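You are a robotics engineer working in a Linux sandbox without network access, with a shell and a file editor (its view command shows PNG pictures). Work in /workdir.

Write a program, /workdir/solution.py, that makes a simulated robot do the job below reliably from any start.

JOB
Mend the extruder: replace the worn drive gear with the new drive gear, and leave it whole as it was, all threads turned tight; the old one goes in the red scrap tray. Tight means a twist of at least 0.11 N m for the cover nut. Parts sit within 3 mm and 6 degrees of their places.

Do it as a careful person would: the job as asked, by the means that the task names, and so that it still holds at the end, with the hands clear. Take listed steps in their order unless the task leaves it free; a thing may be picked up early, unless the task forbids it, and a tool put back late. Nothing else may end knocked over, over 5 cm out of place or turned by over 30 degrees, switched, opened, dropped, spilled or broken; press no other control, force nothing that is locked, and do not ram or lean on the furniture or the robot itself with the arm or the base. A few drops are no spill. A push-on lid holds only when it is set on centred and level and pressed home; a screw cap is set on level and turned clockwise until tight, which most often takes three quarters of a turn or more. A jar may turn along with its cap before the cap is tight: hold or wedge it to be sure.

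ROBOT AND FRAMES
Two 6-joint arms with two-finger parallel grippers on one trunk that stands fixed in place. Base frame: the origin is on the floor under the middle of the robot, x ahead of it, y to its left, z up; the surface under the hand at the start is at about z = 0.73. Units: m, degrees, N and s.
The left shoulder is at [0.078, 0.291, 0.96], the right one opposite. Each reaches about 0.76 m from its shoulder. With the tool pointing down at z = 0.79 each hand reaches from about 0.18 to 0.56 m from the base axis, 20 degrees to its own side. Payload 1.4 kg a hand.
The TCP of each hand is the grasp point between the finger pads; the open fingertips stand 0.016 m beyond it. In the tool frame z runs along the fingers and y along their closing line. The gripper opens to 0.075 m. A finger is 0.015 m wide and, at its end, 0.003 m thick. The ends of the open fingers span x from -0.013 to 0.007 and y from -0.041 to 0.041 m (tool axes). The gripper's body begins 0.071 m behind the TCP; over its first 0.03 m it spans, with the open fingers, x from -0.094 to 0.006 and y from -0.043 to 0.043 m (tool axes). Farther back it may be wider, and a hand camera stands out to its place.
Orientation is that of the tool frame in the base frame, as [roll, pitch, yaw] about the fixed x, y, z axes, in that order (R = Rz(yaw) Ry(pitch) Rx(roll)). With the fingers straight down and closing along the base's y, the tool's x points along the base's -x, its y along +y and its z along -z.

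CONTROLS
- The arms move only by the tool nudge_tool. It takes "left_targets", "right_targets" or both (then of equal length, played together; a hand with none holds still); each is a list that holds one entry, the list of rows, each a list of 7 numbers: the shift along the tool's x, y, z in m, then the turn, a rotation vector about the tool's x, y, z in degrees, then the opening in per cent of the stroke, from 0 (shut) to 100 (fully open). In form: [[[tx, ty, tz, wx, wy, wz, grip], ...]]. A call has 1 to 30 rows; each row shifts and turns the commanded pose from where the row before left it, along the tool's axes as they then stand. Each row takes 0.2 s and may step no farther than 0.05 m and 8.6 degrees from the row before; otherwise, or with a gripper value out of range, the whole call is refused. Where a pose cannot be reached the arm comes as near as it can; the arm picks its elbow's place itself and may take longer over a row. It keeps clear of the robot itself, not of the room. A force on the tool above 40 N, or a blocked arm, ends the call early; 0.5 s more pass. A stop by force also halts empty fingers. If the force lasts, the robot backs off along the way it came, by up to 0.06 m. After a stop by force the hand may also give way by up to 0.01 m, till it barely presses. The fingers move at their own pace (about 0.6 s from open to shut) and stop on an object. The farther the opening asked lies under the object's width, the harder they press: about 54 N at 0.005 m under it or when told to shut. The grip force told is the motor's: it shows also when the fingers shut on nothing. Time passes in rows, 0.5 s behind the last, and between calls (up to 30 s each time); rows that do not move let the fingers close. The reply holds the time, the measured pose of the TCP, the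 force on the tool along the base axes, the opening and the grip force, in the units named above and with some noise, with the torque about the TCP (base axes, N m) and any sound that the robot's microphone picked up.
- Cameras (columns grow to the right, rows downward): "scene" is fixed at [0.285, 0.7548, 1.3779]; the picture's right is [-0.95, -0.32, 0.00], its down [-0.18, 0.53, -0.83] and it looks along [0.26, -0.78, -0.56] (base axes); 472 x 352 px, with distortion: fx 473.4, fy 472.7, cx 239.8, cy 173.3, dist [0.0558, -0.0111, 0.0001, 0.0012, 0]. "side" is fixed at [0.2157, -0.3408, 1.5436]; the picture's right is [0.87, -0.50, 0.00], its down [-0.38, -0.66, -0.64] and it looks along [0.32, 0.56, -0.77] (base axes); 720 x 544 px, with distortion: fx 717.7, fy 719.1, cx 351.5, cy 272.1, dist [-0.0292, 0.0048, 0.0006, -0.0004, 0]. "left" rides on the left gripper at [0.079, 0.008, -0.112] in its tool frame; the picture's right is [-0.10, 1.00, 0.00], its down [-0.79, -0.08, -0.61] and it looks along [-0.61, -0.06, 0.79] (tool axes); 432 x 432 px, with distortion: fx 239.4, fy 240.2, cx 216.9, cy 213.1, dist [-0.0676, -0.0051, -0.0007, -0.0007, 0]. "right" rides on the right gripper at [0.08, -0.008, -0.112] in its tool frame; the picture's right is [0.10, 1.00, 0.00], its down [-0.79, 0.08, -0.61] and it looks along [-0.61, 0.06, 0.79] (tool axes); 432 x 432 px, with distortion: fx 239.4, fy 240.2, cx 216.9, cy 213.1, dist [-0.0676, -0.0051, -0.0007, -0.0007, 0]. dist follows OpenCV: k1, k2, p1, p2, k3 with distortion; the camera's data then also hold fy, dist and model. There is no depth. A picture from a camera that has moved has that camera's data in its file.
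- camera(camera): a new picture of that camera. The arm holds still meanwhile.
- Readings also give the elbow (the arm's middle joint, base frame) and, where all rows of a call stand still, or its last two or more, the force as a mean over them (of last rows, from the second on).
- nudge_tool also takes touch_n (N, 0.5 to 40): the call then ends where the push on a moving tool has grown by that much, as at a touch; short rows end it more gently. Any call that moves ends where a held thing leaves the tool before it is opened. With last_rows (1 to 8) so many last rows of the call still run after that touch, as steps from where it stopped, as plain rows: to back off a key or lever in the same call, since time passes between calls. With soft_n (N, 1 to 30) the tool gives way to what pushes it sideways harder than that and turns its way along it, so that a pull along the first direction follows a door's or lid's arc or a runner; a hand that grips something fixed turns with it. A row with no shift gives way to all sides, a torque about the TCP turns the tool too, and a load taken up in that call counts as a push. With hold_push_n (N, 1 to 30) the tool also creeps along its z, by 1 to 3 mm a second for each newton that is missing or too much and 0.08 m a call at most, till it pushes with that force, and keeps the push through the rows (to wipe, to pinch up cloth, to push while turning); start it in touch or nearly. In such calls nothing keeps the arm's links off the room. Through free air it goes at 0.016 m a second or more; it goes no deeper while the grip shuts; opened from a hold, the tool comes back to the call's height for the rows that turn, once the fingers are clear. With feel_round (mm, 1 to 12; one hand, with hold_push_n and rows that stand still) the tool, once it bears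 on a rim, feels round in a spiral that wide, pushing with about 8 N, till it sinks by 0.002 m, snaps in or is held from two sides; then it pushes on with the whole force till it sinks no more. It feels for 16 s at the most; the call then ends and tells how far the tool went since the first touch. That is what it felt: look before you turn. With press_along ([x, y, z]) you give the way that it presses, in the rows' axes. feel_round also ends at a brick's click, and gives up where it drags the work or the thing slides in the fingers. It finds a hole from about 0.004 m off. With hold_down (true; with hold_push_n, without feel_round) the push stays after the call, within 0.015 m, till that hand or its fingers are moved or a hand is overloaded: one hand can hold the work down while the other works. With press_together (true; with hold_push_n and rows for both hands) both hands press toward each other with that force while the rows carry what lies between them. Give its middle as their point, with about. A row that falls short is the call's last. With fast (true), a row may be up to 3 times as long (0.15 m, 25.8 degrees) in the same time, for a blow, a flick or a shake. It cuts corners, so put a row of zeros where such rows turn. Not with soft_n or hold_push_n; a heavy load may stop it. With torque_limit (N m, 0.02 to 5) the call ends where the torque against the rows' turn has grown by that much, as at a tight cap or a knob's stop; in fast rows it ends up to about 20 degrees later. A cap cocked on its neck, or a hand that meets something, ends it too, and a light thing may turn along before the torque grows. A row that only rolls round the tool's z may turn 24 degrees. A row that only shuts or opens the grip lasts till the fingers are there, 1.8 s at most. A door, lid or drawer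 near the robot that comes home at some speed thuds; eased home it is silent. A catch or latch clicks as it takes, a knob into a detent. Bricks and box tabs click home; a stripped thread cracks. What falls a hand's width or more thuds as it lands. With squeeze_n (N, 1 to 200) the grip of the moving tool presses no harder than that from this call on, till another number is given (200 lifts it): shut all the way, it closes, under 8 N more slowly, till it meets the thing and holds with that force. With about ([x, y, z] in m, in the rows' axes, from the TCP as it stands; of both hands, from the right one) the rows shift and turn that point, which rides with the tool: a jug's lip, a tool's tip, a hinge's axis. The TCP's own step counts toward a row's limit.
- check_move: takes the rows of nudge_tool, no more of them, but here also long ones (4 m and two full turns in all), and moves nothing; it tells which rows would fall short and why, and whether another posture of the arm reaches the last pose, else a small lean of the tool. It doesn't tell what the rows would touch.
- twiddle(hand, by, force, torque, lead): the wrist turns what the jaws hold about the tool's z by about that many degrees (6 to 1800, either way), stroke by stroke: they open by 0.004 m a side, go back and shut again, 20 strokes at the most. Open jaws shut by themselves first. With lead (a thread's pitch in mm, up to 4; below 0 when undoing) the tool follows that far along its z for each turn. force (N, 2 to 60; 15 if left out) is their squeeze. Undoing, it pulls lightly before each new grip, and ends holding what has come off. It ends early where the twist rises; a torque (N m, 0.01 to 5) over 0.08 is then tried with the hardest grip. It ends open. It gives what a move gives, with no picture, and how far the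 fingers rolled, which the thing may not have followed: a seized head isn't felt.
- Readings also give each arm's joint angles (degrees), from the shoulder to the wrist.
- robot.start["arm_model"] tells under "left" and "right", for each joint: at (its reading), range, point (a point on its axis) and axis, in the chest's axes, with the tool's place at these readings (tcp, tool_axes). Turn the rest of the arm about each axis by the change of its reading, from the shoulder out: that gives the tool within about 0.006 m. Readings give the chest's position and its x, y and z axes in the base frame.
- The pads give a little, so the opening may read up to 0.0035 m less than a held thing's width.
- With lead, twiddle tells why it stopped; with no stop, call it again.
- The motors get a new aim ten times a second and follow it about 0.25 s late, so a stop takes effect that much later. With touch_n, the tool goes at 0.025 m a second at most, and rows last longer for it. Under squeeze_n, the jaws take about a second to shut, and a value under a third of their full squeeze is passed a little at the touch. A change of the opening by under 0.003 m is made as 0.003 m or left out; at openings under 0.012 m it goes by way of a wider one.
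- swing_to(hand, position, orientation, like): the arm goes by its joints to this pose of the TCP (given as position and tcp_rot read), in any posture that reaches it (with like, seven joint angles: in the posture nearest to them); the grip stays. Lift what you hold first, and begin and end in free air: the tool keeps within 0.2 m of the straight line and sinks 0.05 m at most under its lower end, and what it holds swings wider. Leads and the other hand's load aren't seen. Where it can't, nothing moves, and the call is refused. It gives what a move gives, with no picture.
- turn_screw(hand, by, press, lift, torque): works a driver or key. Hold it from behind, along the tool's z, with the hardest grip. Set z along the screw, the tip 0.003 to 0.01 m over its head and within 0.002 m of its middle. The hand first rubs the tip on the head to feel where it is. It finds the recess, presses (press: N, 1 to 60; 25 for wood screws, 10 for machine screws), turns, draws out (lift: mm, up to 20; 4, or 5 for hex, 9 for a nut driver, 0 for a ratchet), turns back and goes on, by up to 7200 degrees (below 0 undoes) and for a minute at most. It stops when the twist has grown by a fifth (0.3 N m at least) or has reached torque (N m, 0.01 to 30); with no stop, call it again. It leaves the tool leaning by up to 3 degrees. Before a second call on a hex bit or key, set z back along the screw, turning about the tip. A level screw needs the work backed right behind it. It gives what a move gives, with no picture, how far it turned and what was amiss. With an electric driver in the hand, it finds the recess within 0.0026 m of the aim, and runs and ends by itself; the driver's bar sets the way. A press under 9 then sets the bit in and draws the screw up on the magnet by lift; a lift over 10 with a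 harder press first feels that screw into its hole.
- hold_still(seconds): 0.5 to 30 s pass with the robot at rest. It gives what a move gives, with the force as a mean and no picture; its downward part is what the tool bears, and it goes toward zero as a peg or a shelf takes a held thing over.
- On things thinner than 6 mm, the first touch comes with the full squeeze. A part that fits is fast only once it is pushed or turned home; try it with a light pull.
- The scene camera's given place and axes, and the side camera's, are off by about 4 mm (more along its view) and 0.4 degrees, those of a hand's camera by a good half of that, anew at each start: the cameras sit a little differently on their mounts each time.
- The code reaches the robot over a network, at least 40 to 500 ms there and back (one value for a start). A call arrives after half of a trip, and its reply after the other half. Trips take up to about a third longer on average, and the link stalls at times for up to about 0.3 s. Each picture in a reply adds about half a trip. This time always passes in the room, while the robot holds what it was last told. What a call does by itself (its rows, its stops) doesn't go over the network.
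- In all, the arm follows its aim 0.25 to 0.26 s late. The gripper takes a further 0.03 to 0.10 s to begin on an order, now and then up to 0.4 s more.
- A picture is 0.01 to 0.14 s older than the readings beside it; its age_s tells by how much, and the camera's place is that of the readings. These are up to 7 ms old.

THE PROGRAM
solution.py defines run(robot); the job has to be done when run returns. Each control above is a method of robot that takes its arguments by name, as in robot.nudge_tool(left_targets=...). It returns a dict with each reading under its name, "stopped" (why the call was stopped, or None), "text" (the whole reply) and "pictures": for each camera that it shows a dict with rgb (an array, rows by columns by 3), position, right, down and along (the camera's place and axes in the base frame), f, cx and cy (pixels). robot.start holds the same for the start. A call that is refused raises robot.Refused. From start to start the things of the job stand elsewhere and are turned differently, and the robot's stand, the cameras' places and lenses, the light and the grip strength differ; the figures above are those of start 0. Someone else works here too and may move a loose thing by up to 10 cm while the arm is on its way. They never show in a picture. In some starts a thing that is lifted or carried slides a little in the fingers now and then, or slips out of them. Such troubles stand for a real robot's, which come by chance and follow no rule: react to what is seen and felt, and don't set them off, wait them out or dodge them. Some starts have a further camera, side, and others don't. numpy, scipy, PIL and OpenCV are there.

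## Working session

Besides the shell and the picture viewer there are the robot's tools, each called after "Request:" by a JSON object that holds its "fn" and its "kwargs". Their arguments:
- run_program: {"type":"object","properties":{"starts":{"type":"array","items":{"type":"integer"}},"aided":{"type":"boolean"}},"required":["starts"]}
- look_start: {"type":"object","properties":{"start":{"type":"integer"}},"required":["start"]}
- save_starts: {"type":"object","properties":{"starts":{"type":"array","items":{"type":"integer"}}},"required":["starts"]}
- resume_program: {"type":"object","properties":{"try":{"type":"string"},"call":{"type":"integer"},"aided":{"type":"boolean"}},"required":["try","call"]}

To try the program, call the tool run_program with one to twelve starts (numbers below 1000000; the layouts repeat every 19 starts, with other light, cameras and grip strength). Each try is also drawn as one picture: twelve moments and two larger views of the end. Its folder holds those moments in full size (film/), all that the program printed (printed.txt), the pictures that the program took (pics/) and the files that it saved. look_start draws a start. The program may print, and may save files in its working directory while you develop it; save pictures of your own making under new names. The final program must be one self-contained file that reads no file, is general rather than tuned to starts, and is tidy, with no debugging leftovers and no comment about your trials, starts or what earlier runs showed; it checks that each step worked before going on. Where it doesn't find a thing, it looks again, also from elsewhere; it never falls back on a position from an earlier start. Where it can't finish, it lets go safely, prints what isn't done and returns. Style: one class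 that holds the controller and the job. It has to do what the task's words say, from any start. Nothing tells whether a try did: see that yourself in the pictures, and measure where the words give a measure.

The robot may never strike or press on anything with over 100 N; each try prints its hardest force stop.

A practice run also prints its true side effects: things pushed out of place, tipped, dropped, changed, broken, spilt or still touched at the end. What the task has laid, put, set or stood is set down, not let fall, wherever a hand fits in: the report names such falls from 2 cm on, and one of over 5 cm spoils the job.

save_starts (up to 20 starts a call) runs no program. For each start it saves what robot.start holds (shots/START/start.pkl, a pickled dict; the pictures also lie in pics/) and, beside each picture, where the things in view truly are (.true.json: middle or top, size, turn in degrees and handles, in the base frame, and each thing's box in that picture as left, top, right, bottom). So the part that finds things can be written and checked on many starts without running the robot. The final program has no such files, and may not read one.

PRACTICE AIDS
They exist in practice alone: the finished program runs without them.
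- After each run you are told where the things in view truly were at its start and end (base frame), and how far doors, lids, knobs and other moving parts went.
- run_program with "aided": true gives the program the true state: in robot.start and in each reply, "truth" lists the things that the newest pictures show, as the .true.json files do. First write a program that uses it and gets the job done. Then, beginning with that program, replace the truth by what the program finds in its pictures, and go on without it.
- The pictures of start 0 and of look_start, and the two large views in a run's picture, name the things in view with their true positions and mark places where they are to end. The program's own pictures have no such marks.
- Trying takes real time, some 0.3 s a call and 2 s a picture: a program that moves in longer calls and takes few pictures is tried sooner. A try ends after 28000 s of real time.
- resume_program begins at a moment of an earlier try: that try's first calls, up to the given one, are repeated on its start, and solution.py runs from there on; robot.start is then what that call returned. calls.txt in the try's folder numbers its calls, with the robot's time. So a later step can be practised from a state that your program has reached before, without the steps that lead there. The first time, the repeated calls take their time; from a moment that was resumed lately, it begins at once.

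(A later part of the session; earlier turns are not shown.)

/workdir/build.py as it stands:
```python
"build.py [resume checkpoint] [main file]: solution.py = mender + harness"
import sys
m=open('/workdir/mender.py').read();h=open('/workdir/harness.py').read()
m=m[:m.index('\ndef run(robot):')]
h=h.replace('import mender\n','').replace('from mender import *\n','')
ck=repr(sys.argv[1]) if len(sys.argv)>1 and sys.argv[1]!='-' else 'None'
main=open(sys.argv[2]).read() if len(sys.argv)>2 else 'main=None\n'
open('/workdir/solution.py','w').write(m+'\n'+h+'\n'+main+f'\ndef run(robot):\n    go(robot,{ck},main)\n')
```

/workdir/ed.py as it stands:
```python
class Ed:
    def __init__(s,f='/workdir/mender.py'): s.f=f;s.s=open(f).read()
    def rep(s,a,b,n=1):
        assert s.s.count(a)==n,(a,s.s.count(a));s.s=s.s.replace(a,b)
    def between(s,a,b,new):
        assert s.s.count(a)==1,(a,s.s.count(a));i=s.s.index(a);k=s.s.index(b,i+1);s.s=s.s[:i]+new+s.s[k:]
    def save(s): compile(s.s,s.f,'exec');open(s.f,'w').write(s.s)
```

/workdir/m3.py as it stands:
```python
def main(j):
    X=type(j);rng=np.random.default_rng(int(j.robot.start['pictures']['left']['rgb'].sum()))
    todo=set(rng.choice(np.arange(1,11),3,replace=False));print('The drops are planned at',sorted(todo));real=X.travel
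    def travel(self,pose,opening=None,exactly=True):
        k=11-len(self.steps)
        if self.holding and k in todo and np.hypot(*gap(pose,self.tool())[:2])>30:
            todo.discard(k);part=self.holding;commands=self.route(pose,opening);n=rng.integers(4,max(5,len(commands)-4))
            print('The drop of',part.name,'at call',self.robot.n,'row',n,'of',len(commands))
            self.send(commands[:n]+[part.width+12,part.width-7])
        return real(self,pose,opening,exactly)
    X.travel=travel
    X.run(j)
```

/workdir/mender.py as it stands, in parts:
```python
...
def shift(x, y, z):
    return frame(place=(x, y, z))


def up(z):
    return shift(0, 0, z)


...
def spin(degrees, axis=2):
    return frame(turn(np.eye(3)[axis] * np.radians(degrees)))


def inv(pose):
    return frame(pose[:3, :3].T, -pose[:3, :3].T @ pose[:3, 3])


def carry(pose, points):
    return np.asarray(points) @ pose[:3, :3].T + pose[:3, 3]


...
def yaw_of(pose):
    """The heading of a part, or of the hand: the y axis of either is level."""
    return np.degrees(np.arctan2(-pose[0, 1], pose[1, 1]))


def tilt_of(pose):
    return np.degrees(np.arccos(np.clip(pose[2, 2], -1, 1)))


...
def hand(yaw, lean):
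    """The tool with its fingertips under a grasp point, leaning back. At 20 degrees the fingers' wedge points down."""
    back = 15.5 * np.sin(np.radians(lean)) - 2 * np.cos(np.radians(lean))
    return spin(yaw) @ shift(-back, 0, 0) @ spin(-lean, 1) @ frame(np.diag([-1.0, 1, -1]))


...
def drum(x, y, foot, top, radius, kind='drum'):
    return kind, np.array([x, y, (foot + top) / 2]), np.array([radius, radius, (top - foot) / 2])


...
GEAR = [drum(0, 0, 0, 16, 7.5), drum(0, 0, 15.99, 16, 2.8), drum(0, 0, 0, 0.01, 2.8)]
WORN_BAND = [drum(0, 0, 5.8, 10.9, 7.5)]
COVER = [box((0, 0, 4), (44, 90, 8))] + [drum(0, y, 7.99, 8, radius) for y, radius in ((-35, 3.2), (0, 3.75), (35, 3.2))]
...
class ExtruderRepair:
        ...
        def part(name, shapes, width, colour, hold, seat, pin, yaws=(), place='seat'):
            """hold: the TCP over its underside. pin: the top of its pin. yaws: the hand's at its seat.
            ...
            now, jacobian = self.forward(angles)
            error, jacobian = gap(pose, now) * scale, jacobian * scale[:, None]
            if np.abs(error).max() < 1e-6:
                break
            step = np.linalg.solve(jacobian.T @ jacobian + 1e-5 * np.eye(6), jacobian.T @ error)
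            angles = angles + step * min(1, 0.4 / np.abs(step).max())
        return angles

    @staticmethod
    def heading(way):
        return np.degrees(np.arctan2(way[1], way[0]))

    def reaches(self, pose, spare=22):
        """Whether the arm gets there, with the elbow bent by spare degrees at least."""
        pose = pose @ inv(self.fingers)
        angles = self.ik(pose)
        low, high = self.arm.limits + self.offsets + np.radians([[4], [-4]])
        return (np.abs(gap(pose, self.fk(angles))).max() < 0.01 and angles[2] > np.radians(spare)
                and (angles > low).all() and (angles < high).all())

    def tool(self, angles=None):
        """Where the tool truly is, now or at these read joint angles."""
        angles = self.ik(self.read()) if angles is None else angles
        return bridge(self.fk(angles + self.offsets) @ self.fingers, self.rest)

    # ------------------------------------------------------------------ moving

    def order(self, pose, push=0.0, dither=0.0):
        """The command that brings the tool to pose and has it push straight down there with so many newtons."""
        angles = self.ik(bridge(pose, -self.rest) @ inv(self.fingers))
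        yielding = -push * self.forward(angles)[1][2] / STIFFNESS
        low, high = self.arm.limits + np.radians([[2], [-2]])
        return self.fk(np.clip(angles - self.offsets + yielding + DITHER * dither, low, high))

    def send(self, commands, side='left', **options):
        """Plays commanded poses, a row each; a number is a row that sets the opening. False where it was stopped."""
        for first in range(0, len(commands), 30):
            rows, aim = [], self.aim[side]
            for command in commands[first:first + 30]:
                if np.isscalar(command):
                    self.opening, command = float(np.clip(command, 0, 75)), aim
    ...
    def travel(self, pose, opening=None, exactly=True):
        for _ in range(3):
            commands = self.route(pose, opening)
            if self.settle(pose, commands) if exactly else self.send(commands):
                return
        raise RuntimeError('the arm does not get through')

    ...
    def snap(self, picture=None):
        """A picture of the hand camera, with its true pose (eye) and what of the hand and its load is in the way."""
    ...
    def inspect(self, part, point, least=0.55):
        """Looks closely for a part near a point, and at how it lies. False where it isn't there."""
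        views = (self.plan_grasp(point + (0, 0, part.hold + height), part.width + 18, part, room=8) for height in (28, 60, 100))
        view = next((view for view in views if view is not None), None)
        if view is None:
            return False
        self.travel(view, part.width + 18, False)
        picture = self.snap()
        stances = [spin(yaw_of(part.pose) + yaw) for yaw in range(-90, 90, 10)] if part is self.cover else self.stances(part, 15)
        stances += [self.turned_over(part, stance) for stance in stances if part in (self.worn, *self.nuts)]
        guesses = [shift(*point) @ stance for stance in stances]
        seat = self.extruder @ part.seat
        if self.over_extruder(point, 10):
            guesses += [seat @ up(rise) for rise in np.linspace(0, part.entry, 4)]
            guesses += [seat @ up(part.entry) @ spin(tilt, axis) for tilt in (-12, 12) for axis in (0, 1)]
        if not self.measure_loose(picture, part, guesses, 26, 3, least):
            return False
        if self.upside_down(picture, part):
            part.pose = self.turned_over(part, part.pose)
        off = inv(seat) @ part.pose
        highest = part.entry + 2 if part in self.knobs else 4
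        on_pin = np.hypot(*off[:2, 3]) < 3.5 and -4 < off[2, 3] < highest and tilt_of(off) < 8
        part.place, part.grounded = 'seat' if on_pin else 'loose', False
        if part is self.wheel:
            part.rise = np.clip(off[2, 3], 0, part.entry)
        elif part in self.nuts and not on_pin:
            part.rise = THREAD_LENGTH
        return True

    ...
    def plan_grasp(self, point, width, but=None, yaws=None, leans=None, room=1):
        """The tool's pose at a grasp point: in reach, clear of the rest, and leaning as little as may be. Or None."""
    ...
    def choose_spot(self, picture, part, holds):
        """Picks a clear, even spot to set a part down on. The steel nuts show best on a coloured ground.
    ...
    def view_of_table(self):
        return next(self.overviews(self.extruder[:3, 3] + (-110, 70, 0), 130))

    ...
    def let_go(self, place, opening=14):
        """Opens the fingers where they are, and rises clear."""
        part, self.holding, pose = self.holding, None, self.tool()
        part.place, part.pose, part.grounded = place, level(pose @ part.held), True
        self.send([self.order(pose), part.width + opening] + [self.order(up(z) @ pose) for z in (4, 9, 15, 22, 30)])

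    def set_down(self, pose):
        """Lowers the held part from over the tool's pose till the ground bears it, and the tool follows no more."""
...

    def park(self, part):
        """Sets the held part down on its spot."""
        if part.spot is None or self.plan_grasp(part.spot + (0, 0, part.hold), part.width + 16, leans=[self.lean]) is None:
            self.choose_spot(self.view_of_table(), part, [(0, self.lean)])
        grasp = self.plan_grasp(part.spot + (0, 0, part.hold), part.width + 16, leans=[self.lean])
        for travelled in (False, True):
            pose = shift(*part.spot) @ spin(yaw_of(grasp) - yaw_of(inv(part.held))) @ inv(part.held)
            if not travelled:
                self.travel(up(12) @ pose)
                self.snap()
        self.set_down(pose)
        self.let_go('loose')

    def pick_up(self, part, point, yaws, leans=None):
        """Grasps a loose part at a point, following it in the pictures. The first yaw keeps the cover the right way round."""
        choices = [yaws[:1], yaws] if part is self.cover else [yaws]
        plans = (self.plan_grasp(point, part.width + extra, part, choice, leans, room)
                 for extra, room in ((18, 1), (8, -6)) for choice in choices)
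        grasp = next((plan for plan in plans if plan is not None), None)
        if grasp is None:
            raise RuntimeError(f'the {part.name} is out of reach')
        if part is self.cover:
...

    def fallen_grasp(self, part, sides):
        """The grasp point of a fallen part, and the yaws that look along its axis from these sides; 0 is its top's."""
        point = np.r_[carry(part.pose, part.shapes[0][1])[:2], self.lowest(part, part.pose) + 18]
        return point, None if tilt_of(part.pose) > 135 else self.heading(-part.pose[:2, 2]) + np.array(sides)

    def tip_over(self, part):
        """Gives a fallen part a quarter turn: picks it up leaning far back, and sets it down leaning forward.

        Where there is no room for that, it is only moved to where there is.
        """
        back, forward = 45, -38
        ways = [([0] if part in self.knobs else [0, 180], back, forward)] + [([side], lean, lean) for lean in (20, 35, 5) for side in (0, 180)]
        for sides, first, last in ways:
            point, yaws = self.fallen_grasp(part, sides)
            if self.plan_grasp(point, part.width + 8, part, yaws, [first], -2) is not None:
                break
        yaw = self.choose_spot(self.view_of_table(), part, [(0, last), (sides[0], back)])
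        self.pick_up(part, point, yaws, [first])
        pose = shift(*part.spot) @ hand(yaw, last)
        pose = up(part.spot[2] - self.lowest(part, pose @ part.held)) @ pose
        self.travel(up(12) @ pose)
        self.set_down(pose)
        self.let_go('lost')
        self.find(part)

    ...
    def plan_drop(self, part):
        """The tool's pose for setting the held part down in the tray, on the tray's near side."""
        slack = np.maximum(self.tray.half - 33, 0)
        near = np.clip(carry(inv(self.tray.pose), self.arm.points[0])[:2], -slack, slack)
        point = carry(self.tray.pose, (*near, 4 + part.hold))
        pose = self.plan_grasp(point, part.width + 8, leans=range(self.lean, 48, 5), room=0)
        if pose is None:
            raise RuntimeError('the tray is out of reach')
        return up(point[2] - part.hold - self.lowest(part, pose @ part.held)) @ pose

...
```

```bash
cd /workdir && export OMP_NUM_THREADS=1 OPENBLAS_NUM_THREADS=1 && python3 - <<'E'
from ed import Ed
e=Ed()
e.rep("drum(0, 0, 5.8, 10.9, 7.5)","drum(0, 0, 5.5, 10.6, 7.5)")
e.rep("if part in (self.worn, *self.nuts)]","if part in self.nuts]")
e.between('''    def park(self, part):''','''    def pick_up(''','''    @staticmethod
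    def lowest(part, pose):
        """The height of a round part's lowest point."""
        _, middle, half = part.shapes[0]
        return carry(pose, middle)[2] - half[0] * np.hypot(*pose[:2, 2]) - half[2] * abs(pose[2, 2])

    def touching(self, pose, height):
        """The tool's pose, raised or lowered till the round part that it holds rests at a height."""
        return up(height - self.lowest(self.holding, pose @ self.holding.held)) @ pose

    def park(self, part):
        """Sets the held part down on its spot."""
        if part.spot is None or self.plan_grasp(part.spot + (0, 0, part.hold), part.width + 16, leans=[self.lean]) is None:
            self.choose_spot(self.view_of_table(), part, [(0, self.lean)])
        grasp = self.plan_grasp(part.spot + (0, 0, part.hold), part.width + 16, leans=[self.lean])
        for travelled in (False, True):
            upright = shift(*part.spot) @ spin(yaw_of(grasp) - yaw_of(inv(part.held))) @ inv(part.held)
            pose = upright if tilt_of(grasp @ part.held) < 45 else self.touching(grasp, part.spot[2])
            if not travelled:
                self.travel(up(12) @ pose)
                self.snap()
        self.set_down(pose)
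        self.let_go('loose')

''')
e.between('''    @staticmethod
    def lowest(part, pose):
        """The height of a round part's lowest point."""
        _, middle, half = part.shapes[0]
        return carry(pose, middle)[2] - half[0] * np.hypot(*pose[:2, 2]) - half[2] * abs(pose[2, 2])

    def fallen_grasp''','''(self, part, sides):''','''    def fallen_grasp''')
e.rep('''        pose = shift(*part.spot) @ hand(yaw, last)
        pose = up(part.spot[2] - self.lowest(part, pose @ part.held)) @ pose
''','''        pose = self.touching(shift(*part.spot) @ hand(yaw, last), part.spot[2])
''')
e.rep('''        return up(point[2] - part.hold - self.lowest(part, pose @ part.held)) @ pose''','''        return self.touching(pose, point[2] - part.hold)''')
e.save()
E
diff mender_v036.py mender.py | grep -c '^[<>]'; awk 'length>140' mender.py | wc -l; sed -n '/def fallen_grasp/,/def fetch/p' mender.py; python3 build.py - m3.py
```

```text
150
2
    def fallen_grasp(self, part, sides):
        """The grasp point of a fallen part, and the yaws that look along its axis from these sides; 0 is its top's."""
        point = np.r_[carry(part.pose, part.shapes[0][1])[:2], self.lowest(part, part.pose) + 18]
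        return point, None if tilt_of(part.pose) > 135 else self.heading(-part.pose[:2, 2]) + np.array(sides)

    def tip_over(self, part):
        """Gives a fallen part a quarter turn: picks it up leaning far back, and sets it down leaning forward.

        Where there is no room for that, it is only moved to where there is.
        """
        back, forward = 45, -38
        ways = [([0] if part in self.knobs else [0, 180], back, forward)] + [([side], lean, lean) for lean in (20, 35, 5) for side in (0, 180)]
        for sides, first, last in ways:
            point, yaws = self.fallen_grasp(part, sides)
            if self.plan_grasp(point, part.width + 8, part, yaws, [first], -2) is not None:
                break
        yaw = self.choose_spot(self.view_of_table(), part, [(0, last), (sides[0], back)])
        self.pick_up(part, point, yaws, [first])
        pose = self.touching(shift(*part.spot) @ hand(yaw, last), part.spot[2])
        self.travel(up(12) @ pose)
        self.set_down(pose)
        self.let_go('lost')
        self.find(part)

    def fetch(self, part):
```

Request:
{"fn": "run_program", "kwargs": {"starts": [50,51,53,55,56,57,58,62,63,64,65,66], "aided": true}}

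```text
start 50: the program ran to its end; ended at 1193 s after 415 calls; force stops 0; side effects: none; picture: runs/040_start50/film.png
truly, at the start (base frame, m): new drive gear middle [0.401, -0.012, 0.737], turned -90.0 degrees; extruder cover middle [0.525, 0.08, 0.804], turned -90.0 degrees; cover nut middle [0.525, 0.115, 0.815], turned -90.0 degrees; cover nut middle [0.525, 0.045, 0.815], turned -90.0 degrees; feed wheel middle [0.525, 0.08, 0.819], turned -90.0 degrees; red scrap tray top [0.575, -0.12, 0.743], turned -90.0 degrees; extruder body middle [0.525, 0.08, 0.78], turned -90.0 degrees; printer repair board middle [0.535, 0.08, 0.741], turned -90.0 degrees; scrap tray middle [0.575, -0.12, 0.75], turned -90.0 degrees
truly, at the end (base frame, m): extruder cover middle [0.526, 0.079, 0.804], turned -91.0 degrees; cover nut middle [0.525, 0.115, 0.815], turned -121.0 degrees; cover nut middle [0.525, 0.045, 0.815], turned -119.0 degrees; feed wheel middle [0.525, 0.08, 0.819], turned -100.0 degrees; worn drive gear middle [0.578, -0.103, 0.751], turned 141.0 degrees; red scrap tray top [0.575, -0.12, 0.743], turned -90.0 degrees; extruder body middle [0.525, 0.08, 0.78], turned -91.0 degrees; printer repair board middle [0.535, 0.08, 0.741], turned -90.0 degrees; scrap tray middle [0.575, -0.12, 0.75], turned -90.0 degrees; extruder leaflet middle [0.815, 0.092, 0.863], turned -101.0 degrees; yellow bench cloth middle [0.606, -0.383, 0.749], its own corners [[0.542, -0.316, 0.739], [0.591, -0.387, 0.73], [0.579, -0.429, 0.742], [0.66, -0.312, 0.731]], 25% lying open
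The drops are planned at [np.int64(1), np.int64(5), np.int64(10)]
The drop of feed wheel at call 25 row 5 of 15
Trying again: the feed wheel is not where it should be.
The drop of worn gear at call 122 row 6 of 15
Trying again: the worn gear is not where it should be.
Trying again: the worn gear is not where it should be.
Trying again: the cover is not where it should be.
The drop of feed wheel at call 370 row 14 of 23
Trying again: the feed wheel is not where it should be.
The extruder is mended.
cpu 78.656642067 clock 1192.3

start 51: the program ran to its end; ended at 671 s after 204 calls; force stops 0; side effects: none; picture: runs/040_start51/film.png
truly, at the start (base frame, m): new drive gear middle [0.426, 0.114, 0.747], turned 77.0 degrees; extruder cover middle [0.525, 0.08, 0.804], turned -90.0 degrees; cover nut middle [0.525, 0.115, 0.815], turned -90.0 degrees; cover nut middle [0.525, 0.045, 0.815], turned -90.0 degrees; feed wheel middle [0.525, 0.08, 0.819], turned -90.0 degrees; red scrap tray top [0.554, -0.097, 0.743], turned -166.0 degrees; extruder body middle [0.525, 0.08, 0.78], turned -90.0 degrees; scrap tray middle [0.554, -0.097, 0.75], turned -166.0 degrees; printer repair board middle [0.535, 0.08, 0.741], turned -90.0 degrees
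truly, at the end (base frame, m): new drive gear middle [0.525, 0.08, 0.791], turned 14.0 degrees; extruder cover middle [0.525, 0.08, 0.804], turned -89.0 degrees; cover nut middle [0.477, 0.116, 0.746], turned -81.0 degrees; cover nut middle [0.368, 0.212, 0.737], turned -77.0 degrees; feed wheel middle [0.478, -0.001, 0.745], turned -20.0 degrees; worn drive gear middle [0.552, -0.104, 0.751], turned -39.0 degrees; red scrap tray top [0.554, -0.097, 0.743], turned -166.0 degrees; extruder body middle [0.525, 0.08, 0.78], turned -89.0 degrees; printer repair board middle [0.535, 0.08, 0.741], turned -90.0 degrees; scrap tray middle [0.554, -0.097, 0.75], turned -166.0 degrees; yellow bench cloth middle [0.606, -0.383, 0.749], its own corners [[0.542, -0.316, 0.739], [0.591, -0.387, 0.73], [0.579, -0.429, 0.742], [0.66, -0.312, 0.731]], 25% lying open; extruder leaflet middle [0.805, 0.019, 0.863], turned -89.0 degrees; pink screen cloth middle [0.605, 0.513, 0.751], its own corners [[0.566, 0.601, 0.732], [0.589, 0.51, 0.731], [0.641, 0.447, 0.731], [0.622, 0.545, 0.78]], 20% lying open
The drops are planned at [np.int64(1), np.int64(8), np.int64(10)]
The drop of feed wheel at call 25 row 10 of 19
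Trying again: the feed wheel is not where it should be.
The drop of cover nut 1 at call 183 row 11 of 16
Trying again: the cover nut 1 is not where it should be.
Stopped: the cover nut 1 is out of reach. Not done: put on the cover nut 1, put on the cover nut 2, put on the feed wheel
cpu 127.384744802 clock 670.4

start 53: the program ran to its end; ended at 650 s after 219 calls; force stops 1, the hardest at 40 N; side effects: none; picture: runs/040_start53/film.png
truly, at the start (base frame, m): new drive gear middle [0.438, 0.077, 0.747], turned 162.0 degrees; extruder cover middle [0.525, 0.08, 0.804], turned -90.0 degrees; cover nut middle [0.525, 0.115, 0.815], turned -90.0 degrees; cover nut middle [0.525, 0.045, 0.815], turned -90.0 degrees; feed wheel middle [0.525, 0.08, 0.819], turned -90.0 degrees; red scrap tray top [0.57, -0.067, 0.743], turned 121.0 degrees; extruder body middle [0.525, 0.08, 0.78], turned -90.0 degrees; scrap tray middle [0.57, -0.067, 0.75], turned 121.0 degrees; printer repair board middle [0.535, 0.08, 0.741], turned -90.0 degrees
truly, at the end (base frame, m): new drive gear middle [0.526, 0.078, 0.791], turned 103.0 degrees; extruder cover middle [0.524, 0.15, 0.743], turned -5.0 degrees; cover nut middle [0.475, -0.012, 0.746], turned -48.0 degrees; cover nut middle [0.368, 0.138, 0.737], turned -104.0 degrees; feed wheel middle [0.562, 0.257, 0.745], turned -40.0 degrees; worn drive gear middle [0.566, -0.063, 0.751], turned -37.0 degrees; red scrap tray top [0.571, -0.068, 0.743], turned 121.0 degrees; extruder body middle [0.526, 0.079, 0.78], turned -90.0 degrees; printer repair board middle [0.536, 0.079, 0.741], turned -90.0 degrees; scrap tray middle [0.571, -0.068, 0.75], turned 121.0 degrees; yellow bench cloth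 middle [0.606, -0.383, 0.749], its own corners [[0.542, -0.316, 0.739], [0.591, -0.387, 0.73], [0.579, -0.429, 0.742], [0.66, -0.312, 0.731]], 25% lying open; extruder leaflet middle [0.856, -0.001, 0.863], turned -94.0 degrees
The drops are planned at [np.int64(2), np.int64(4), np.int64(6)]
The drop of cover nut 1 at call 56 row 9 of 15
Trying again: the cover nut 1 is not where it should be.
The drop of cover at call 107 row 7 of 17
Trying again: the cover is not where it should be.
The drop of new gear at call 138 row 7 of 16
Trying again: the new gear is not where it should be.
Trying again: the cover is not where it should be.
Trying again: the cover is not where it should be.
Stopped: the cover is not to be found. Not done: put on the cover, put on the cover nut 1, put on the cover nut 2, put on the feed wheel
cpu 64.221022294 clock 649.8

start 55: the program ran to its end; ended at 1134 s after 412 calls; force stops 0; side effects: none; picture: runs/040_start55/film.png
truly, at the start (base frame, m): new drive gear middle [0.426, 0.0, 0.747], turned -109.0 degrees; extruder cover middle [0.525, 0.08, 0.804], turned -90.0 degrees; cover nut middle [0.525, 0.115, 0.815], turned -90.0 degrees; cover nut middle [0.525, 0.045, 0.815], turned -90.0 degrees; feed wheel middle [0.525, 0.08, 0.819], turned -90.0 degrees; red scrap tray top [0.575, -0.12, 0.743], turned -90.0 degrees; extruder body middle [0.525, 0.08, 0.78], turned -90.0 degrees; printer repair board middle [0.535, 0.08, 0.741], turned -90.0 degrees; scrap tray middle [0.575, -0.12, 0.75], turned -90.0 degrees
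truly, at the end (base frame, m): new drive gear middle [0.525, 0.08, 0.791], turned 169.0 degrees; extruder cover middle [0.526, 0.081, 0.804], turned -91.0 degrees; cover nut middle [0.526, 0.115, 0.815], turned -116.0 degrees; cover nut middle [0.525, 0.045, 0.815], turned -119.0 degrees; feed wheel middle [0.525, 0.08, 0.819], turned -93.0 degrees; worn drive gear middle [0.579, -0.115, 0.751], turned -43.0 degrees; red scrap tray top [0.575, -0.12, 0.743], turned -90.0 degrees; extruder body middle [0.525, 0.08, 0.78], turned -91.0 degrees; printer repair board middle [0.535, 0.08, 0.741], turned -90.0 degrees; scrap tray middle [0.575, -0.12, 0.75], turned -90.0 degrees; extruder leaflet middle [0.802, 0.078, 0.863], turned -85.0 degrees; yellow bench cloth middle [0.606, -0.383, 0.749], its own corners [[0.542, -0.316, 0.739], [0.591, -0.387, 0.73], [0.579, -0.429, 0.742], [0.66, -0.312, 0.731]], 25% lying open
The drops are planned at [np.int64(3), np.int64(6), np.int64(8)]
The drop of cover nut 2 at call 97 row 9 of 14
Trying again: the cover nut 2 is not where it should be.
The drop of new gear at call 153 row 4 of 20
Trying again: the new gear is not where it should be.
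The drop of cover nut 1 at call 199 row 7 of 15
Trying again: the cover nut 1 is not where it should be.
The extruder is mended.
cpu 48.505615238 clock 1133.9

start 56: the program ran to its end; ended at 399 s after 139 calls; force stops 0; side effects: none; picture: runs/040_start56/film.png
truly, at the start (base frame, m): new drive gear middle [0.441, -0.117, 0.747], turned 177.0 degrees; extruder cover middle [0.525, 0.08, 0.804], turned -90.0 degrees; cover nut middle [0.525, 0.115, 0.815], turned -90.0 degrees; cover nut middle [0.525, 0.045, 0.815], turned -90.0 degrees; feed wheel middle [0.525, 0.08, 0.819], turned -90.0 degrees; red scrap tray top [0.543, -0.065, 0.743], turned -121.0 degrees; extruder body middle [0.525, 0.08, 0.78], turned -90.0 degrees; printer repair board middle [0.535, 0.08, 0.741], turned -90.0 degrees; scrap tray middle [0.543, -0.065, 0.75], turned -121.0 degrees
truly, at the end (base frame, m): new drive gear middle [0.441, -0.117, 0.747], turned 177.0 degrees; extruder cover middle [0.497, 0.136, 0.781], turned -11.0 degrees; cover nut middle [0.472, 0.004, 0.746], turned 19.0 degrees; cover nut middle [0.37, 0.137, 0.737], turned -97.0 degrees; feed wheel middle [0.563, 0.261, 0.745], turned -38.0 degrees; worn drive gear middle [0.525, 0.08, 0.791], turned -87.0 degrees; red scrap tray top [0.543, -0.065, 0.743], turned -121.0 degrees; extruder body middle [0.525, 0.08, 0.78], turned -89.0 degrees; printer repair board middle [0.535, 0.08, 0.741], turned -90.0 degrees; scrap tray middle [0.543, -0.065, 0.75], turned -121.0 degrees; extruder leaflet middle [0.799, 0.065, 0.863], turned -92.0 degrees; yellow bench cloth middle [0.606, -0.383, 0.749], its own corners [[0.542, -0.316, 0.739], [0.591, -0.387, 0.73], [0.579,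 -0.429, 0.742], [0.66, -0.312, 0.731]], 25% lying open; pink screen cloth middle [0.605, 0.513, 0.751], its own corners [[0.566, 0.601, 0.732], [0.589, 0.51, 0.731], [0.641, 0.447, 0.731], [0.622, 0.545, 0.78]], 20% lying open
The drops are planned at [np.int64(2), np.int64(4), np.int64(6)]
The drop of cover nut 1 at call 57 row 4 of 15
Trying again: the cover nut 1 is not where it should be.
The drop of cover at call 113 row 4 of 17
Trying again: the cover is not where it should be.
Stopped: the cover is not to be found. Not done: take off the cover, scrap the worn gear, put on the new gear, put on the cover, put on the cover nut 1, put on the cover nut 2, put on the feed wheel
cpu 40.997720045 clock 399.0

start 57: the program ran to its end; ended at 848 s after 326 calls; force stops 0; side effects: none; picture: runs/040_start57/film.png
truly, at the start (base frame, m): new drive gear middle [0.47, -0.035, 0.747], turned -105.0 degrees; extruder cover middle [0.525, 0.13, 0.804], turned -90.0 degrees; cover nut middle [0.525, 0.165, 0.815], turned -90.0 degrees; cover nut middle [0.525, 0.095, 0.815], turned -90.0 degrees; feed wheel middle [0.525, 0.13, 0.819], turned -90.0 degrees; red scrap tray top [0.577, -0.01, 0.743], turned 153.0 degrees; extruder body middle [0.525, 0.13, 0.78], turned -90.0 degrees; printer repair board middle [0.535, 0.13, 0.741], turned -90.0 degrees; scrap tray middle [0.577, -0.01, 0.75], turned 153.0 degrees
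truly, at the end (base frame, m): new drive gear middle [0.525, 0.13, 0.791], turned -156.0 degrees; extruder cover middle [0.525, 0.131, 0.804], turned 90.0 degrees; cover nut middle [0.526, 0.165, 0.815], turned -127.0 degrees; cover nut middle [0.524, 0.095, 0.815], turned -116.0 degrees; feed wheel middle [0.525, 0.13, 0.819], turned 113.0 degrees; extruder body middle [0.525, 0.13, 0.78], turned -91.0 degrees; printer repair board middle [0.535, 0.13, 0.741], turned -90.0 degrees; scrap tray middle [0.577, -0.01, 0.75], turned 152.0 degrees; extruder leaflet middle [0.806, 0.156, 0.863], turned -94.0 degrees; yellow bench cloth middle [0.606, -0.333, 0.749], its own corners [[0.542, -0.266, 0.739], [0.591, -0.337, 0.73], [0.579, -0.379, 0.742], [0.66, -0.262, 0.731]], 25% lying open
The drops are planned at [np.int64(1), np.int64(2), np.int64(4)]
The drop of feed wheel at call 25 row 7 of 21
Trying again: the feed wheel is not where it should be.
The drop of cover nut 1 at call 58 row 9 of 18
Trying again: the cover nut 1 is not where it should be.
The drop of cover at call 99 row 6 of 17
Trying again: the cover is not where it should be.
Trying again: the feed wheel lies the other way round.
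The extruder is mended.
cpu 53.334318825 clock 847.8

start 58: the program ran to its end; ended at 886 s after 353 calls; force stops 0; side effects: none; picture: runs/040_start58/film.png
truly, at the start (base frame, m): new drive gear middle [0.443, -0.023, 0.747], turned 61.0 degrees; extruder cover middle [0.525, 0.18, 0.804], turned -90.0 degrees; cover nut middle [0.525, 0.215, 0.815], turned -90.0 degrees; cover nut middle [0.525, 0.145, 0.815], turned -90.0 degrees; feed wheel middle [0.525, 0.18, 0.819], turned -90.0 degrees; red scrap tray top [0.548, 0.059, 0.743], turned 156.0 degrees; extruder body middle [0.525, 0.18, 0.78], turned -90.0 degrees; printer repair board middle [0.535, 0.18, 0.741], turned -90.0 degrees; scrap tray middle [0.548, 0.059, 0.75], turned 156.0 degrees
truly, at the end (base frame, m): new drive gear middle [0.525, 0.18, 0.791], turned 10.0 degrees; extruder cover middle [0.525, 0.18, 0.804], turned -93.0 degrees; cover nut middle [0.526, 0.215, 0.815], turned -177.0 degrees; cover nut middle [0.524, 0.145, 0.815], turned -129.0 degrees; feed wheel middle [0.525, 0.18, 0.819], turned -93.0 degrees; worn drive gear middle [0.542, 0.068, 0.751], turned -28.0 degrees; red scrap tray top [0.548, 0.059, 0.743], turned 156.0 degrees; extruder body middle [0.525, 0.18, 0.78], turned -91.0 degrees; printer repair board middle [0.535, 0.18, 0.741], turned -90.0 degrees; scrap tray middle [0.548, 0.059, 0.75], turned 156.0 degrees; extruder leaflet middle [0.785, 0.111, 0.863], turned -86.0 degrees; yellow bench cloth middle [0.606, -0.283, 0.749], its own corners [[0.542, -0.216, 0.739], [0.591, -0.287, 0.73], [0.579, -0.329, 0.742], [0.66, -0.212, 0.731]], 25% lying open
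The drops are planned at [np.int64(7), np.int64(8), np.int64(9)]
The drop of cover at call 197 row 5 of 17
Trying again: the cover is not where it should be.
The drop of cover nut 1 at call 221 row 7 of 16
Trying again: the cover nut 1 is not where it should be.
The drop of cover nut 2 at call 278 row 9 of 18
Trying again: the cover nut 2 is not where it should be.
The extruder is mended.
cpu 46.457230595 clock 885.6

start 62: the program ran to its end; ended at 732 s after 286 calls; force stops 0; side effects: none; picture: runs/040_start62/film.png
truly, at the start (base frame, m): new drive gear middle [0.425, 0.019, 0.747], turned -55.0 degrees; extruder cover middle [0.525, 0.18, 0.804], turned -90.0 degrees; cover nut middle [0.525, 0.215, 0.815], turned -90.0 degrees; cover nut middle [0.525, 0.145, 0.815], turned -90.0 degrees; feed wheel middle [0.525, 0.18, 0.819], turned -90.0 degrees; red scrap tray top [0.575, -0.02, 0.743], turned -90.0 degrees; extruder body middle [0.525, 0.18, 0.78], turned -90.0 degrees; printer repair board middle [0.535, 0.18, 0.741], turned -90.0 degrees; scrap tray middle [0.575, -0.02, 0.75], turned -90.0 degrees
truly, at the end (base frame, m): new drive gear middle [0.525, 0.18, 0.791], turned -104.0 degrees; extruder cover middle [0.525, 0.181, 0.804], turned -90.0 degrees; cover nut middle [0.526, 0.215, 0.815], turned -115.0 degrees; cover nut middle [0.524, 0.145, 0.815], turned -119.0 degrees; feed wheel middle [0.525, 0.18, 0.819], turned -92.0 degrees; red scrap tray top [0.575, -0.02, 0.743], turned -90.0 degrees; extruder body middle [0.525, 0.18, 0.78], turned -91.0 degrees; printer repair board middle [0.535, 0.18, 0.741], turned -90.0 degrees; scrap tray middle [0.575, -0.02, 0.75], turned -90.0 degrees; extruder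 leaflet middle [0.811, 0.222, 0.863], turned -92.0 degrees; yellow bench cloth middle [0.606, -0.283, 0.749], its own corners [[0.542, -0.216, 0.739], [0.591, -0.287, 0.73], [0.579, -0.329, 0.742], [0.66, -0.212, 0.731]], 25% lying open
The drops are planned at [np.int64(1), np.int64(3), np.int64(7)]
The drop of feed wheel at call 25 row 14 of 20
Trying again: the feed wheel is not where it should be.
The drop of cover nut 2 at call 84 row 13 of 19
Trying again: the cover nut 2 is not where it should be.
The drop of cover at call 152 row 7 of 17
Trying again: the cover is not where it should be.
The extruder is mended.
cpu 35.352110955 clock 731.9

start 63: the program ran to its end; ended at 901 s after 342 calls; force stops 0; side effects: none; picture: runs/040_start63/film.png
truly, at the start (base frame, m): new drive gear middle [0.395, 0.014, 0.737], turned 88.0 degrees; extruder cover middle [0.525, 0.08, 0.804], turned -90.0 degrees; cover nut middle [0.525, 0.115, 0.815], turned -90.0 degrees; cover nut middle [0.525, 0.045, 0.815], turned -90.0 degrees; feed wheel middle [0.525, 0.08, 0.819], turned -90.0 degrees; red scrap tray top [0.575, -0.12, 0.743], turned -90.0 degrees; extruder body middle [0.525, 0.08, 0.78], turned -90.0 degrees; printer repair board middle [0.535, 0.08, 0.741], turned -90.0 degrees; scrap tray middle [0.575, -0.12, 0.75], turned -90.0 degrees
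truly, at the end (base frame, m): new drive gear middle [0.526, 0.079, 0.791], turned 3.0 degrees; extruder cover middle [0.55, 0.154, 0.743], turned -11.0 degrees; cover nut middle [0.367, 0.141, 0.737], turned -101.0 degrees; cover nut middle [0.367, 0.216, 0.737], turned -78.0 degrees; feed wheel middle [0.47, -0.006, 0.745], turned -25.0 degrees; worn drive gear middle [0.584, -0.099, 0.751], turned -42.0 degrees; red scrap tray top [0.575, -0.12, 0.743], turned -90.0 degrees; extruder body middle [0.526, 0.079, 0.78], turned -90.0 degrees; printer repair board middle [0.535, 0.08, 0.741], turned -90.0 degrees; scrap tray middle [0.575, -0.12, 0.75], turned -90.0 degrees; extruder leaflet middle [0.842, 0.042, 0.863], turned -83.0 degrees; yellow bench cloth middle [0.606, -0.383, 0.749], its own corners [[0.542, -0.316, 0.739], [0.591, -0.387, 0.73], [0.579, -0.429, 0.742], [0.66, -0.312, 0.731]], 25% lying open; pink screen cloth middle [0.605, 0.513, 0.751], its own corners [[0.566, 0.601, 0.732], [0.589, 0.51, 0.731], [0.641, 0.447, 0.731], [0.622, 0.545, 0.78]], 20% lying open
The drops are planned at [np.int64(1), np.int64(8), np.int64(9)]
The drop of feed wheel at call 25 row 5 of 20
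Trying again: the feed wheel is not where it should be.
Trying again: the cover is not where it should be.
Trying again: the cover is not where it should be.
Trying again: the cover is not where it should be.
Trying again: the cover is not where it should be.
Trying again: the cover is not where it should be.
Trying again: the cover is not where it should be.
Stopped: the cover is not to be found. Not done: put on the cover, put on the cover nut 1, put on the cover nut 2, put on the feed wheel
cpu 113.872581741 clock 901.4

start 64: the program ran to its end; ended at 551 s after 216 calls; force stops 1, the hardest at 40 N; side effects: none; picture: runs/040_start64/film.png
truly, at the start (base frame, m): new drive gear middle [0.455, 0.189, 0.747], turned -66.0 degrees; extruder cover middle [0.525, 0.13, 0.804], turned -90.0 degrees; cover nut middle [0.525, 0.165, 0.815], turned -90.0 degrees; cover nut middle [0.525, 0.095, 0.815], turned -90.0 degrees; feed wheel middle [0.525, 0.13, 0.819], turned -90.0 degrees; red scrap tray top [0.572, 0.005, 0.743], turned -117.0 degrees; extruder body middle [0.525, 0.13, 0.78], turned -90.0 degrees; printer repair board middle [0.535, 0.13, 0.741], turned -90.0 degrees; scrap tray middle [0.572, 0.005, 0.75], turned -117.0 degrees
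truly, at the end (base frame, m): new drive gear middle [0.526, 0.129, 0.791], turned -142.0 degrees; extruder cover middle [0.532, 0.193, 0.743], turned -21.0 degrees; cover nut middle [0.369, 0.189, 0.737], turned -100.0 degrees; cover nut middle [0.367, 0.116, 0.737], turned -99.0 degrees; feed wheel middle [0.473, 0.042, 0.745], turned 7.0 degrees; worn drive gear middle [0.577, 0.02, 0.751], turned -28.0 degrees; red scrap tray top [0.573, 0.004, 0.743], turned -117.0 degrees; extruder body middle [0.526, 0.129, 0.78], turned -91.0 degrees; printer repair board middle [0.536, 0.129, 0.741], turned -90.0 degrees; extruder leaflet middle [0.779, 0.236, 0.863], turned -93.0 degrees; scrap tray middle [0.573, 0.004, 0.75], turned -117.0 degrees; yellow bench cloth middle [0.606, -0.333, 0.749], its own corners [[0.542, -0.266, 0.739], [0.591, -0.337, 0.73], [0.579, -0.379, 0.742], [0.66, -0.262, 0.731]], 25% lying open; pink screen cloth middle [0.605, 0.563, 0.751], its own corners [[0.566, 0.651, 0.732], [0.589, 0.56, 0.731], [0.641, 0.497, 0.731], [0.622, 0.595, 0.78]], 20% lying open
The drops are planned at [np.int64(7), np.int64(8), np.int64(10)]
The drop of cover at call 154 row 10 of 16
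Trying again: the cover is not where it should be.
Trying again: the cover is not where it should be.
Trying again: the cover is not where it should be.
Stopped: the cover is not to be found. Not done: put on the cover, put on the cover nut 1, put on the cover nut 2, put on the feed wheel
cpu 53.449143159 clock 550.9

start 65: the program ran to its end; ended at 610 s after 210 calls; force stops 0; side effects: none; picture: runs/040_start65/film.png
truly, at the start (base frame, m): new drive gear middle [0.46, 0.022, 0.747], turned -28.0 degrees; extruder cover middle [0.525, 0.08, 0.804], turned -90.0 degrees; cover nut middle [0.525, 0.115, 0.815], turned -90.0 degrees; cover nut middle [0.525, 0.045, 0.815], turned -90.0 degrees; feed wheel middle [0.525, 0.08, 0.819], turned -90.0 degrees; red scrap tray top [0.573, -0.078, 0.743], turned -132.0 degrees; extruder body middle [0.525, 0.08, 0.78], turned -90.0 degrees; scrap tray middle [0.573, -0.078, 0.75], turned -132.0 degrees; printer repair board middle [0.535, 0.08, 0.741], turned -90.0 degrees
truly, at the end (base frame, m): new drive gear middle [0.525, 0.08, 0.791], turned -81.0 degrees; extruder cover middle [0.5, 0.137, 0.778], turned -51.0 degrees; cover nut middle [0.37, 0.138, 0.737], turned -96.0 degrees; cover nut middle [0.487, -0.023, 0.746], turned -85.0 degrees; feed wheel middle [0.562, 0.26, 0.745], turned -40.0 degrees; worn drive gear middle [0.568, -0.091, 0.751], turned -37.0 degrees; red scrap tray top [0.573, -0.078, 0.743], turned -132.0 degrees; extruder body middle [0.525, 0.08, 0.78], turned -89.0 degrees; printer repair board middle [0.535, 0.08, 0.741], turned -90.0 degrees; scrap tray middle [0.573, -0.078, 0.75], turned -132.0 degrees; extruder leaflet middle [0.812, 0.053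, 0.863], turned -91.0 degrees; yellow bench cloth middle [0.606, -0.383, 0.749], its own corners [[0.542, -0.316, 0.739], [0.591, -0.387, 0.73], [0.579, -0.429, 0.742], [0.66, -0.312, 0.731]], 25% lying open; pink screen cloth middle [0.605, 0.513, 0.751], its own corners [[0.566, 0.601, 0.732], [0.589, 0.51, 0.731], [0.641, 0.447, 0.731], [0.622, 0.545, 0.78]], 20% lying open
The drops are planned at [np.int64(4), np.int64(6), np.int64(7)]
The drop of cover at call 113 row 12 of 17
Trying again: the cover is not where it should be.
The drop of new gear at call 146 row 8 of 16
Trying again: the new gear is not where it should be.
The drop of cover at call 184 row 11 of 16
Trying again: the cover is not where it should be.
Stopped: the cover is not to be found. Not done: put on the cover, put on the cover nut 1, put on the cover nut 2, put on the feed wheel
cpu 52.925512001 clock 609.6

start 66: the program ran to its end; ended at 809 s after 232 calls; force stops 0; side effects: ex worn was dropped, not set down; picture: runs/040_start66/film.png
truly, at the start (base frame, m): new drive gear middle [0.442, 0.116, 0.747], turned -62.0 degrees; extruder cover middle [0.525, 0.08, 0.804], turned -90.0 degrees; cover nut middle [0.525, 0.115, 0.815], turned -90.0 degrees; cover nut middle [0.525, 0.045, 0.815], turned -90.0 degrees; feed wheel middle [0.525, 0.08, 0.819], turned -90.0 degrees; red scrap tray top [0.566, -0.066, 0.743], turned -105.0 degrees; extruder body middle [0.525, 0.08, 0.78], turned -90.0 degrees; printer repair board middle [0.535, 0.08, 0.741], turned -90.0 degrees; scrap tray middle [0.566, -0.066, 0.75], turned -105.0 degrees
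truly, at the end (base frame, m): new drive gear middle [0.442, 0.116, 0.747], turned -62.0 degrees; extruder cover middle [0.484, 0.2, 0.743], turned -13.0 degrees; cover nut middle [0.368, 0.141, 0.737], turned -100.0 degrees; cover nut middle [0.367, 0.214, 0.737], turned -82.0 degrees; feed wheel middle [0.47, -0.008, 0.745], turned 2.0 degrees; worn drive gear middle [0.493, 0.031, 0.747], turned 5.0 degrees; red scrap tray top [0.566, -0.066, 0.743], turned -105.0 degrees; extruder body middle [0.526, 0.08, 0.78], turned -90.0 degrees; scrap tray middle [0.566, -0.066, 0.75], turned -105.0 degrees; printer repair board middle [0.535, 0.08, 0.741], turned -90.0 degrees; extruder leaflet middle [0.784, 0.155, 0.863], turned -89.0 degrees; yellow bench cloth middle [0.606, -0.383, 0.749], its own corners [[0.542, -0.316, 0.739], [0.591, -0.387, 0.73], [0.579, -0.429, 0.742], [0.66, -0.312, 0.731]], 25% lying open
The drops are planned at [np.int64(2), np.int64(5), np.int64(7)]
The drop of cover nut 1 at call 56 row 10 of 18
Trying again: the cover nut 1 is not where it should be.
The drop of worn gear at call 121 row 10 of 15
Trying again: the worn gear is not where it should be.
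Trying again: the worn gear is not where it should be.
Trying again: the worn gear is not where it should be.
Trying again: the worn gear is not where it should be.
Stopped: the worn gear is not to be found. Not done: scrap the worn gear, put on the new gear, put on the cover, put on the cover nut 1, put on the cover nut 2, put on the feed wheel
cpu 204.520242264 clock 808.4
```

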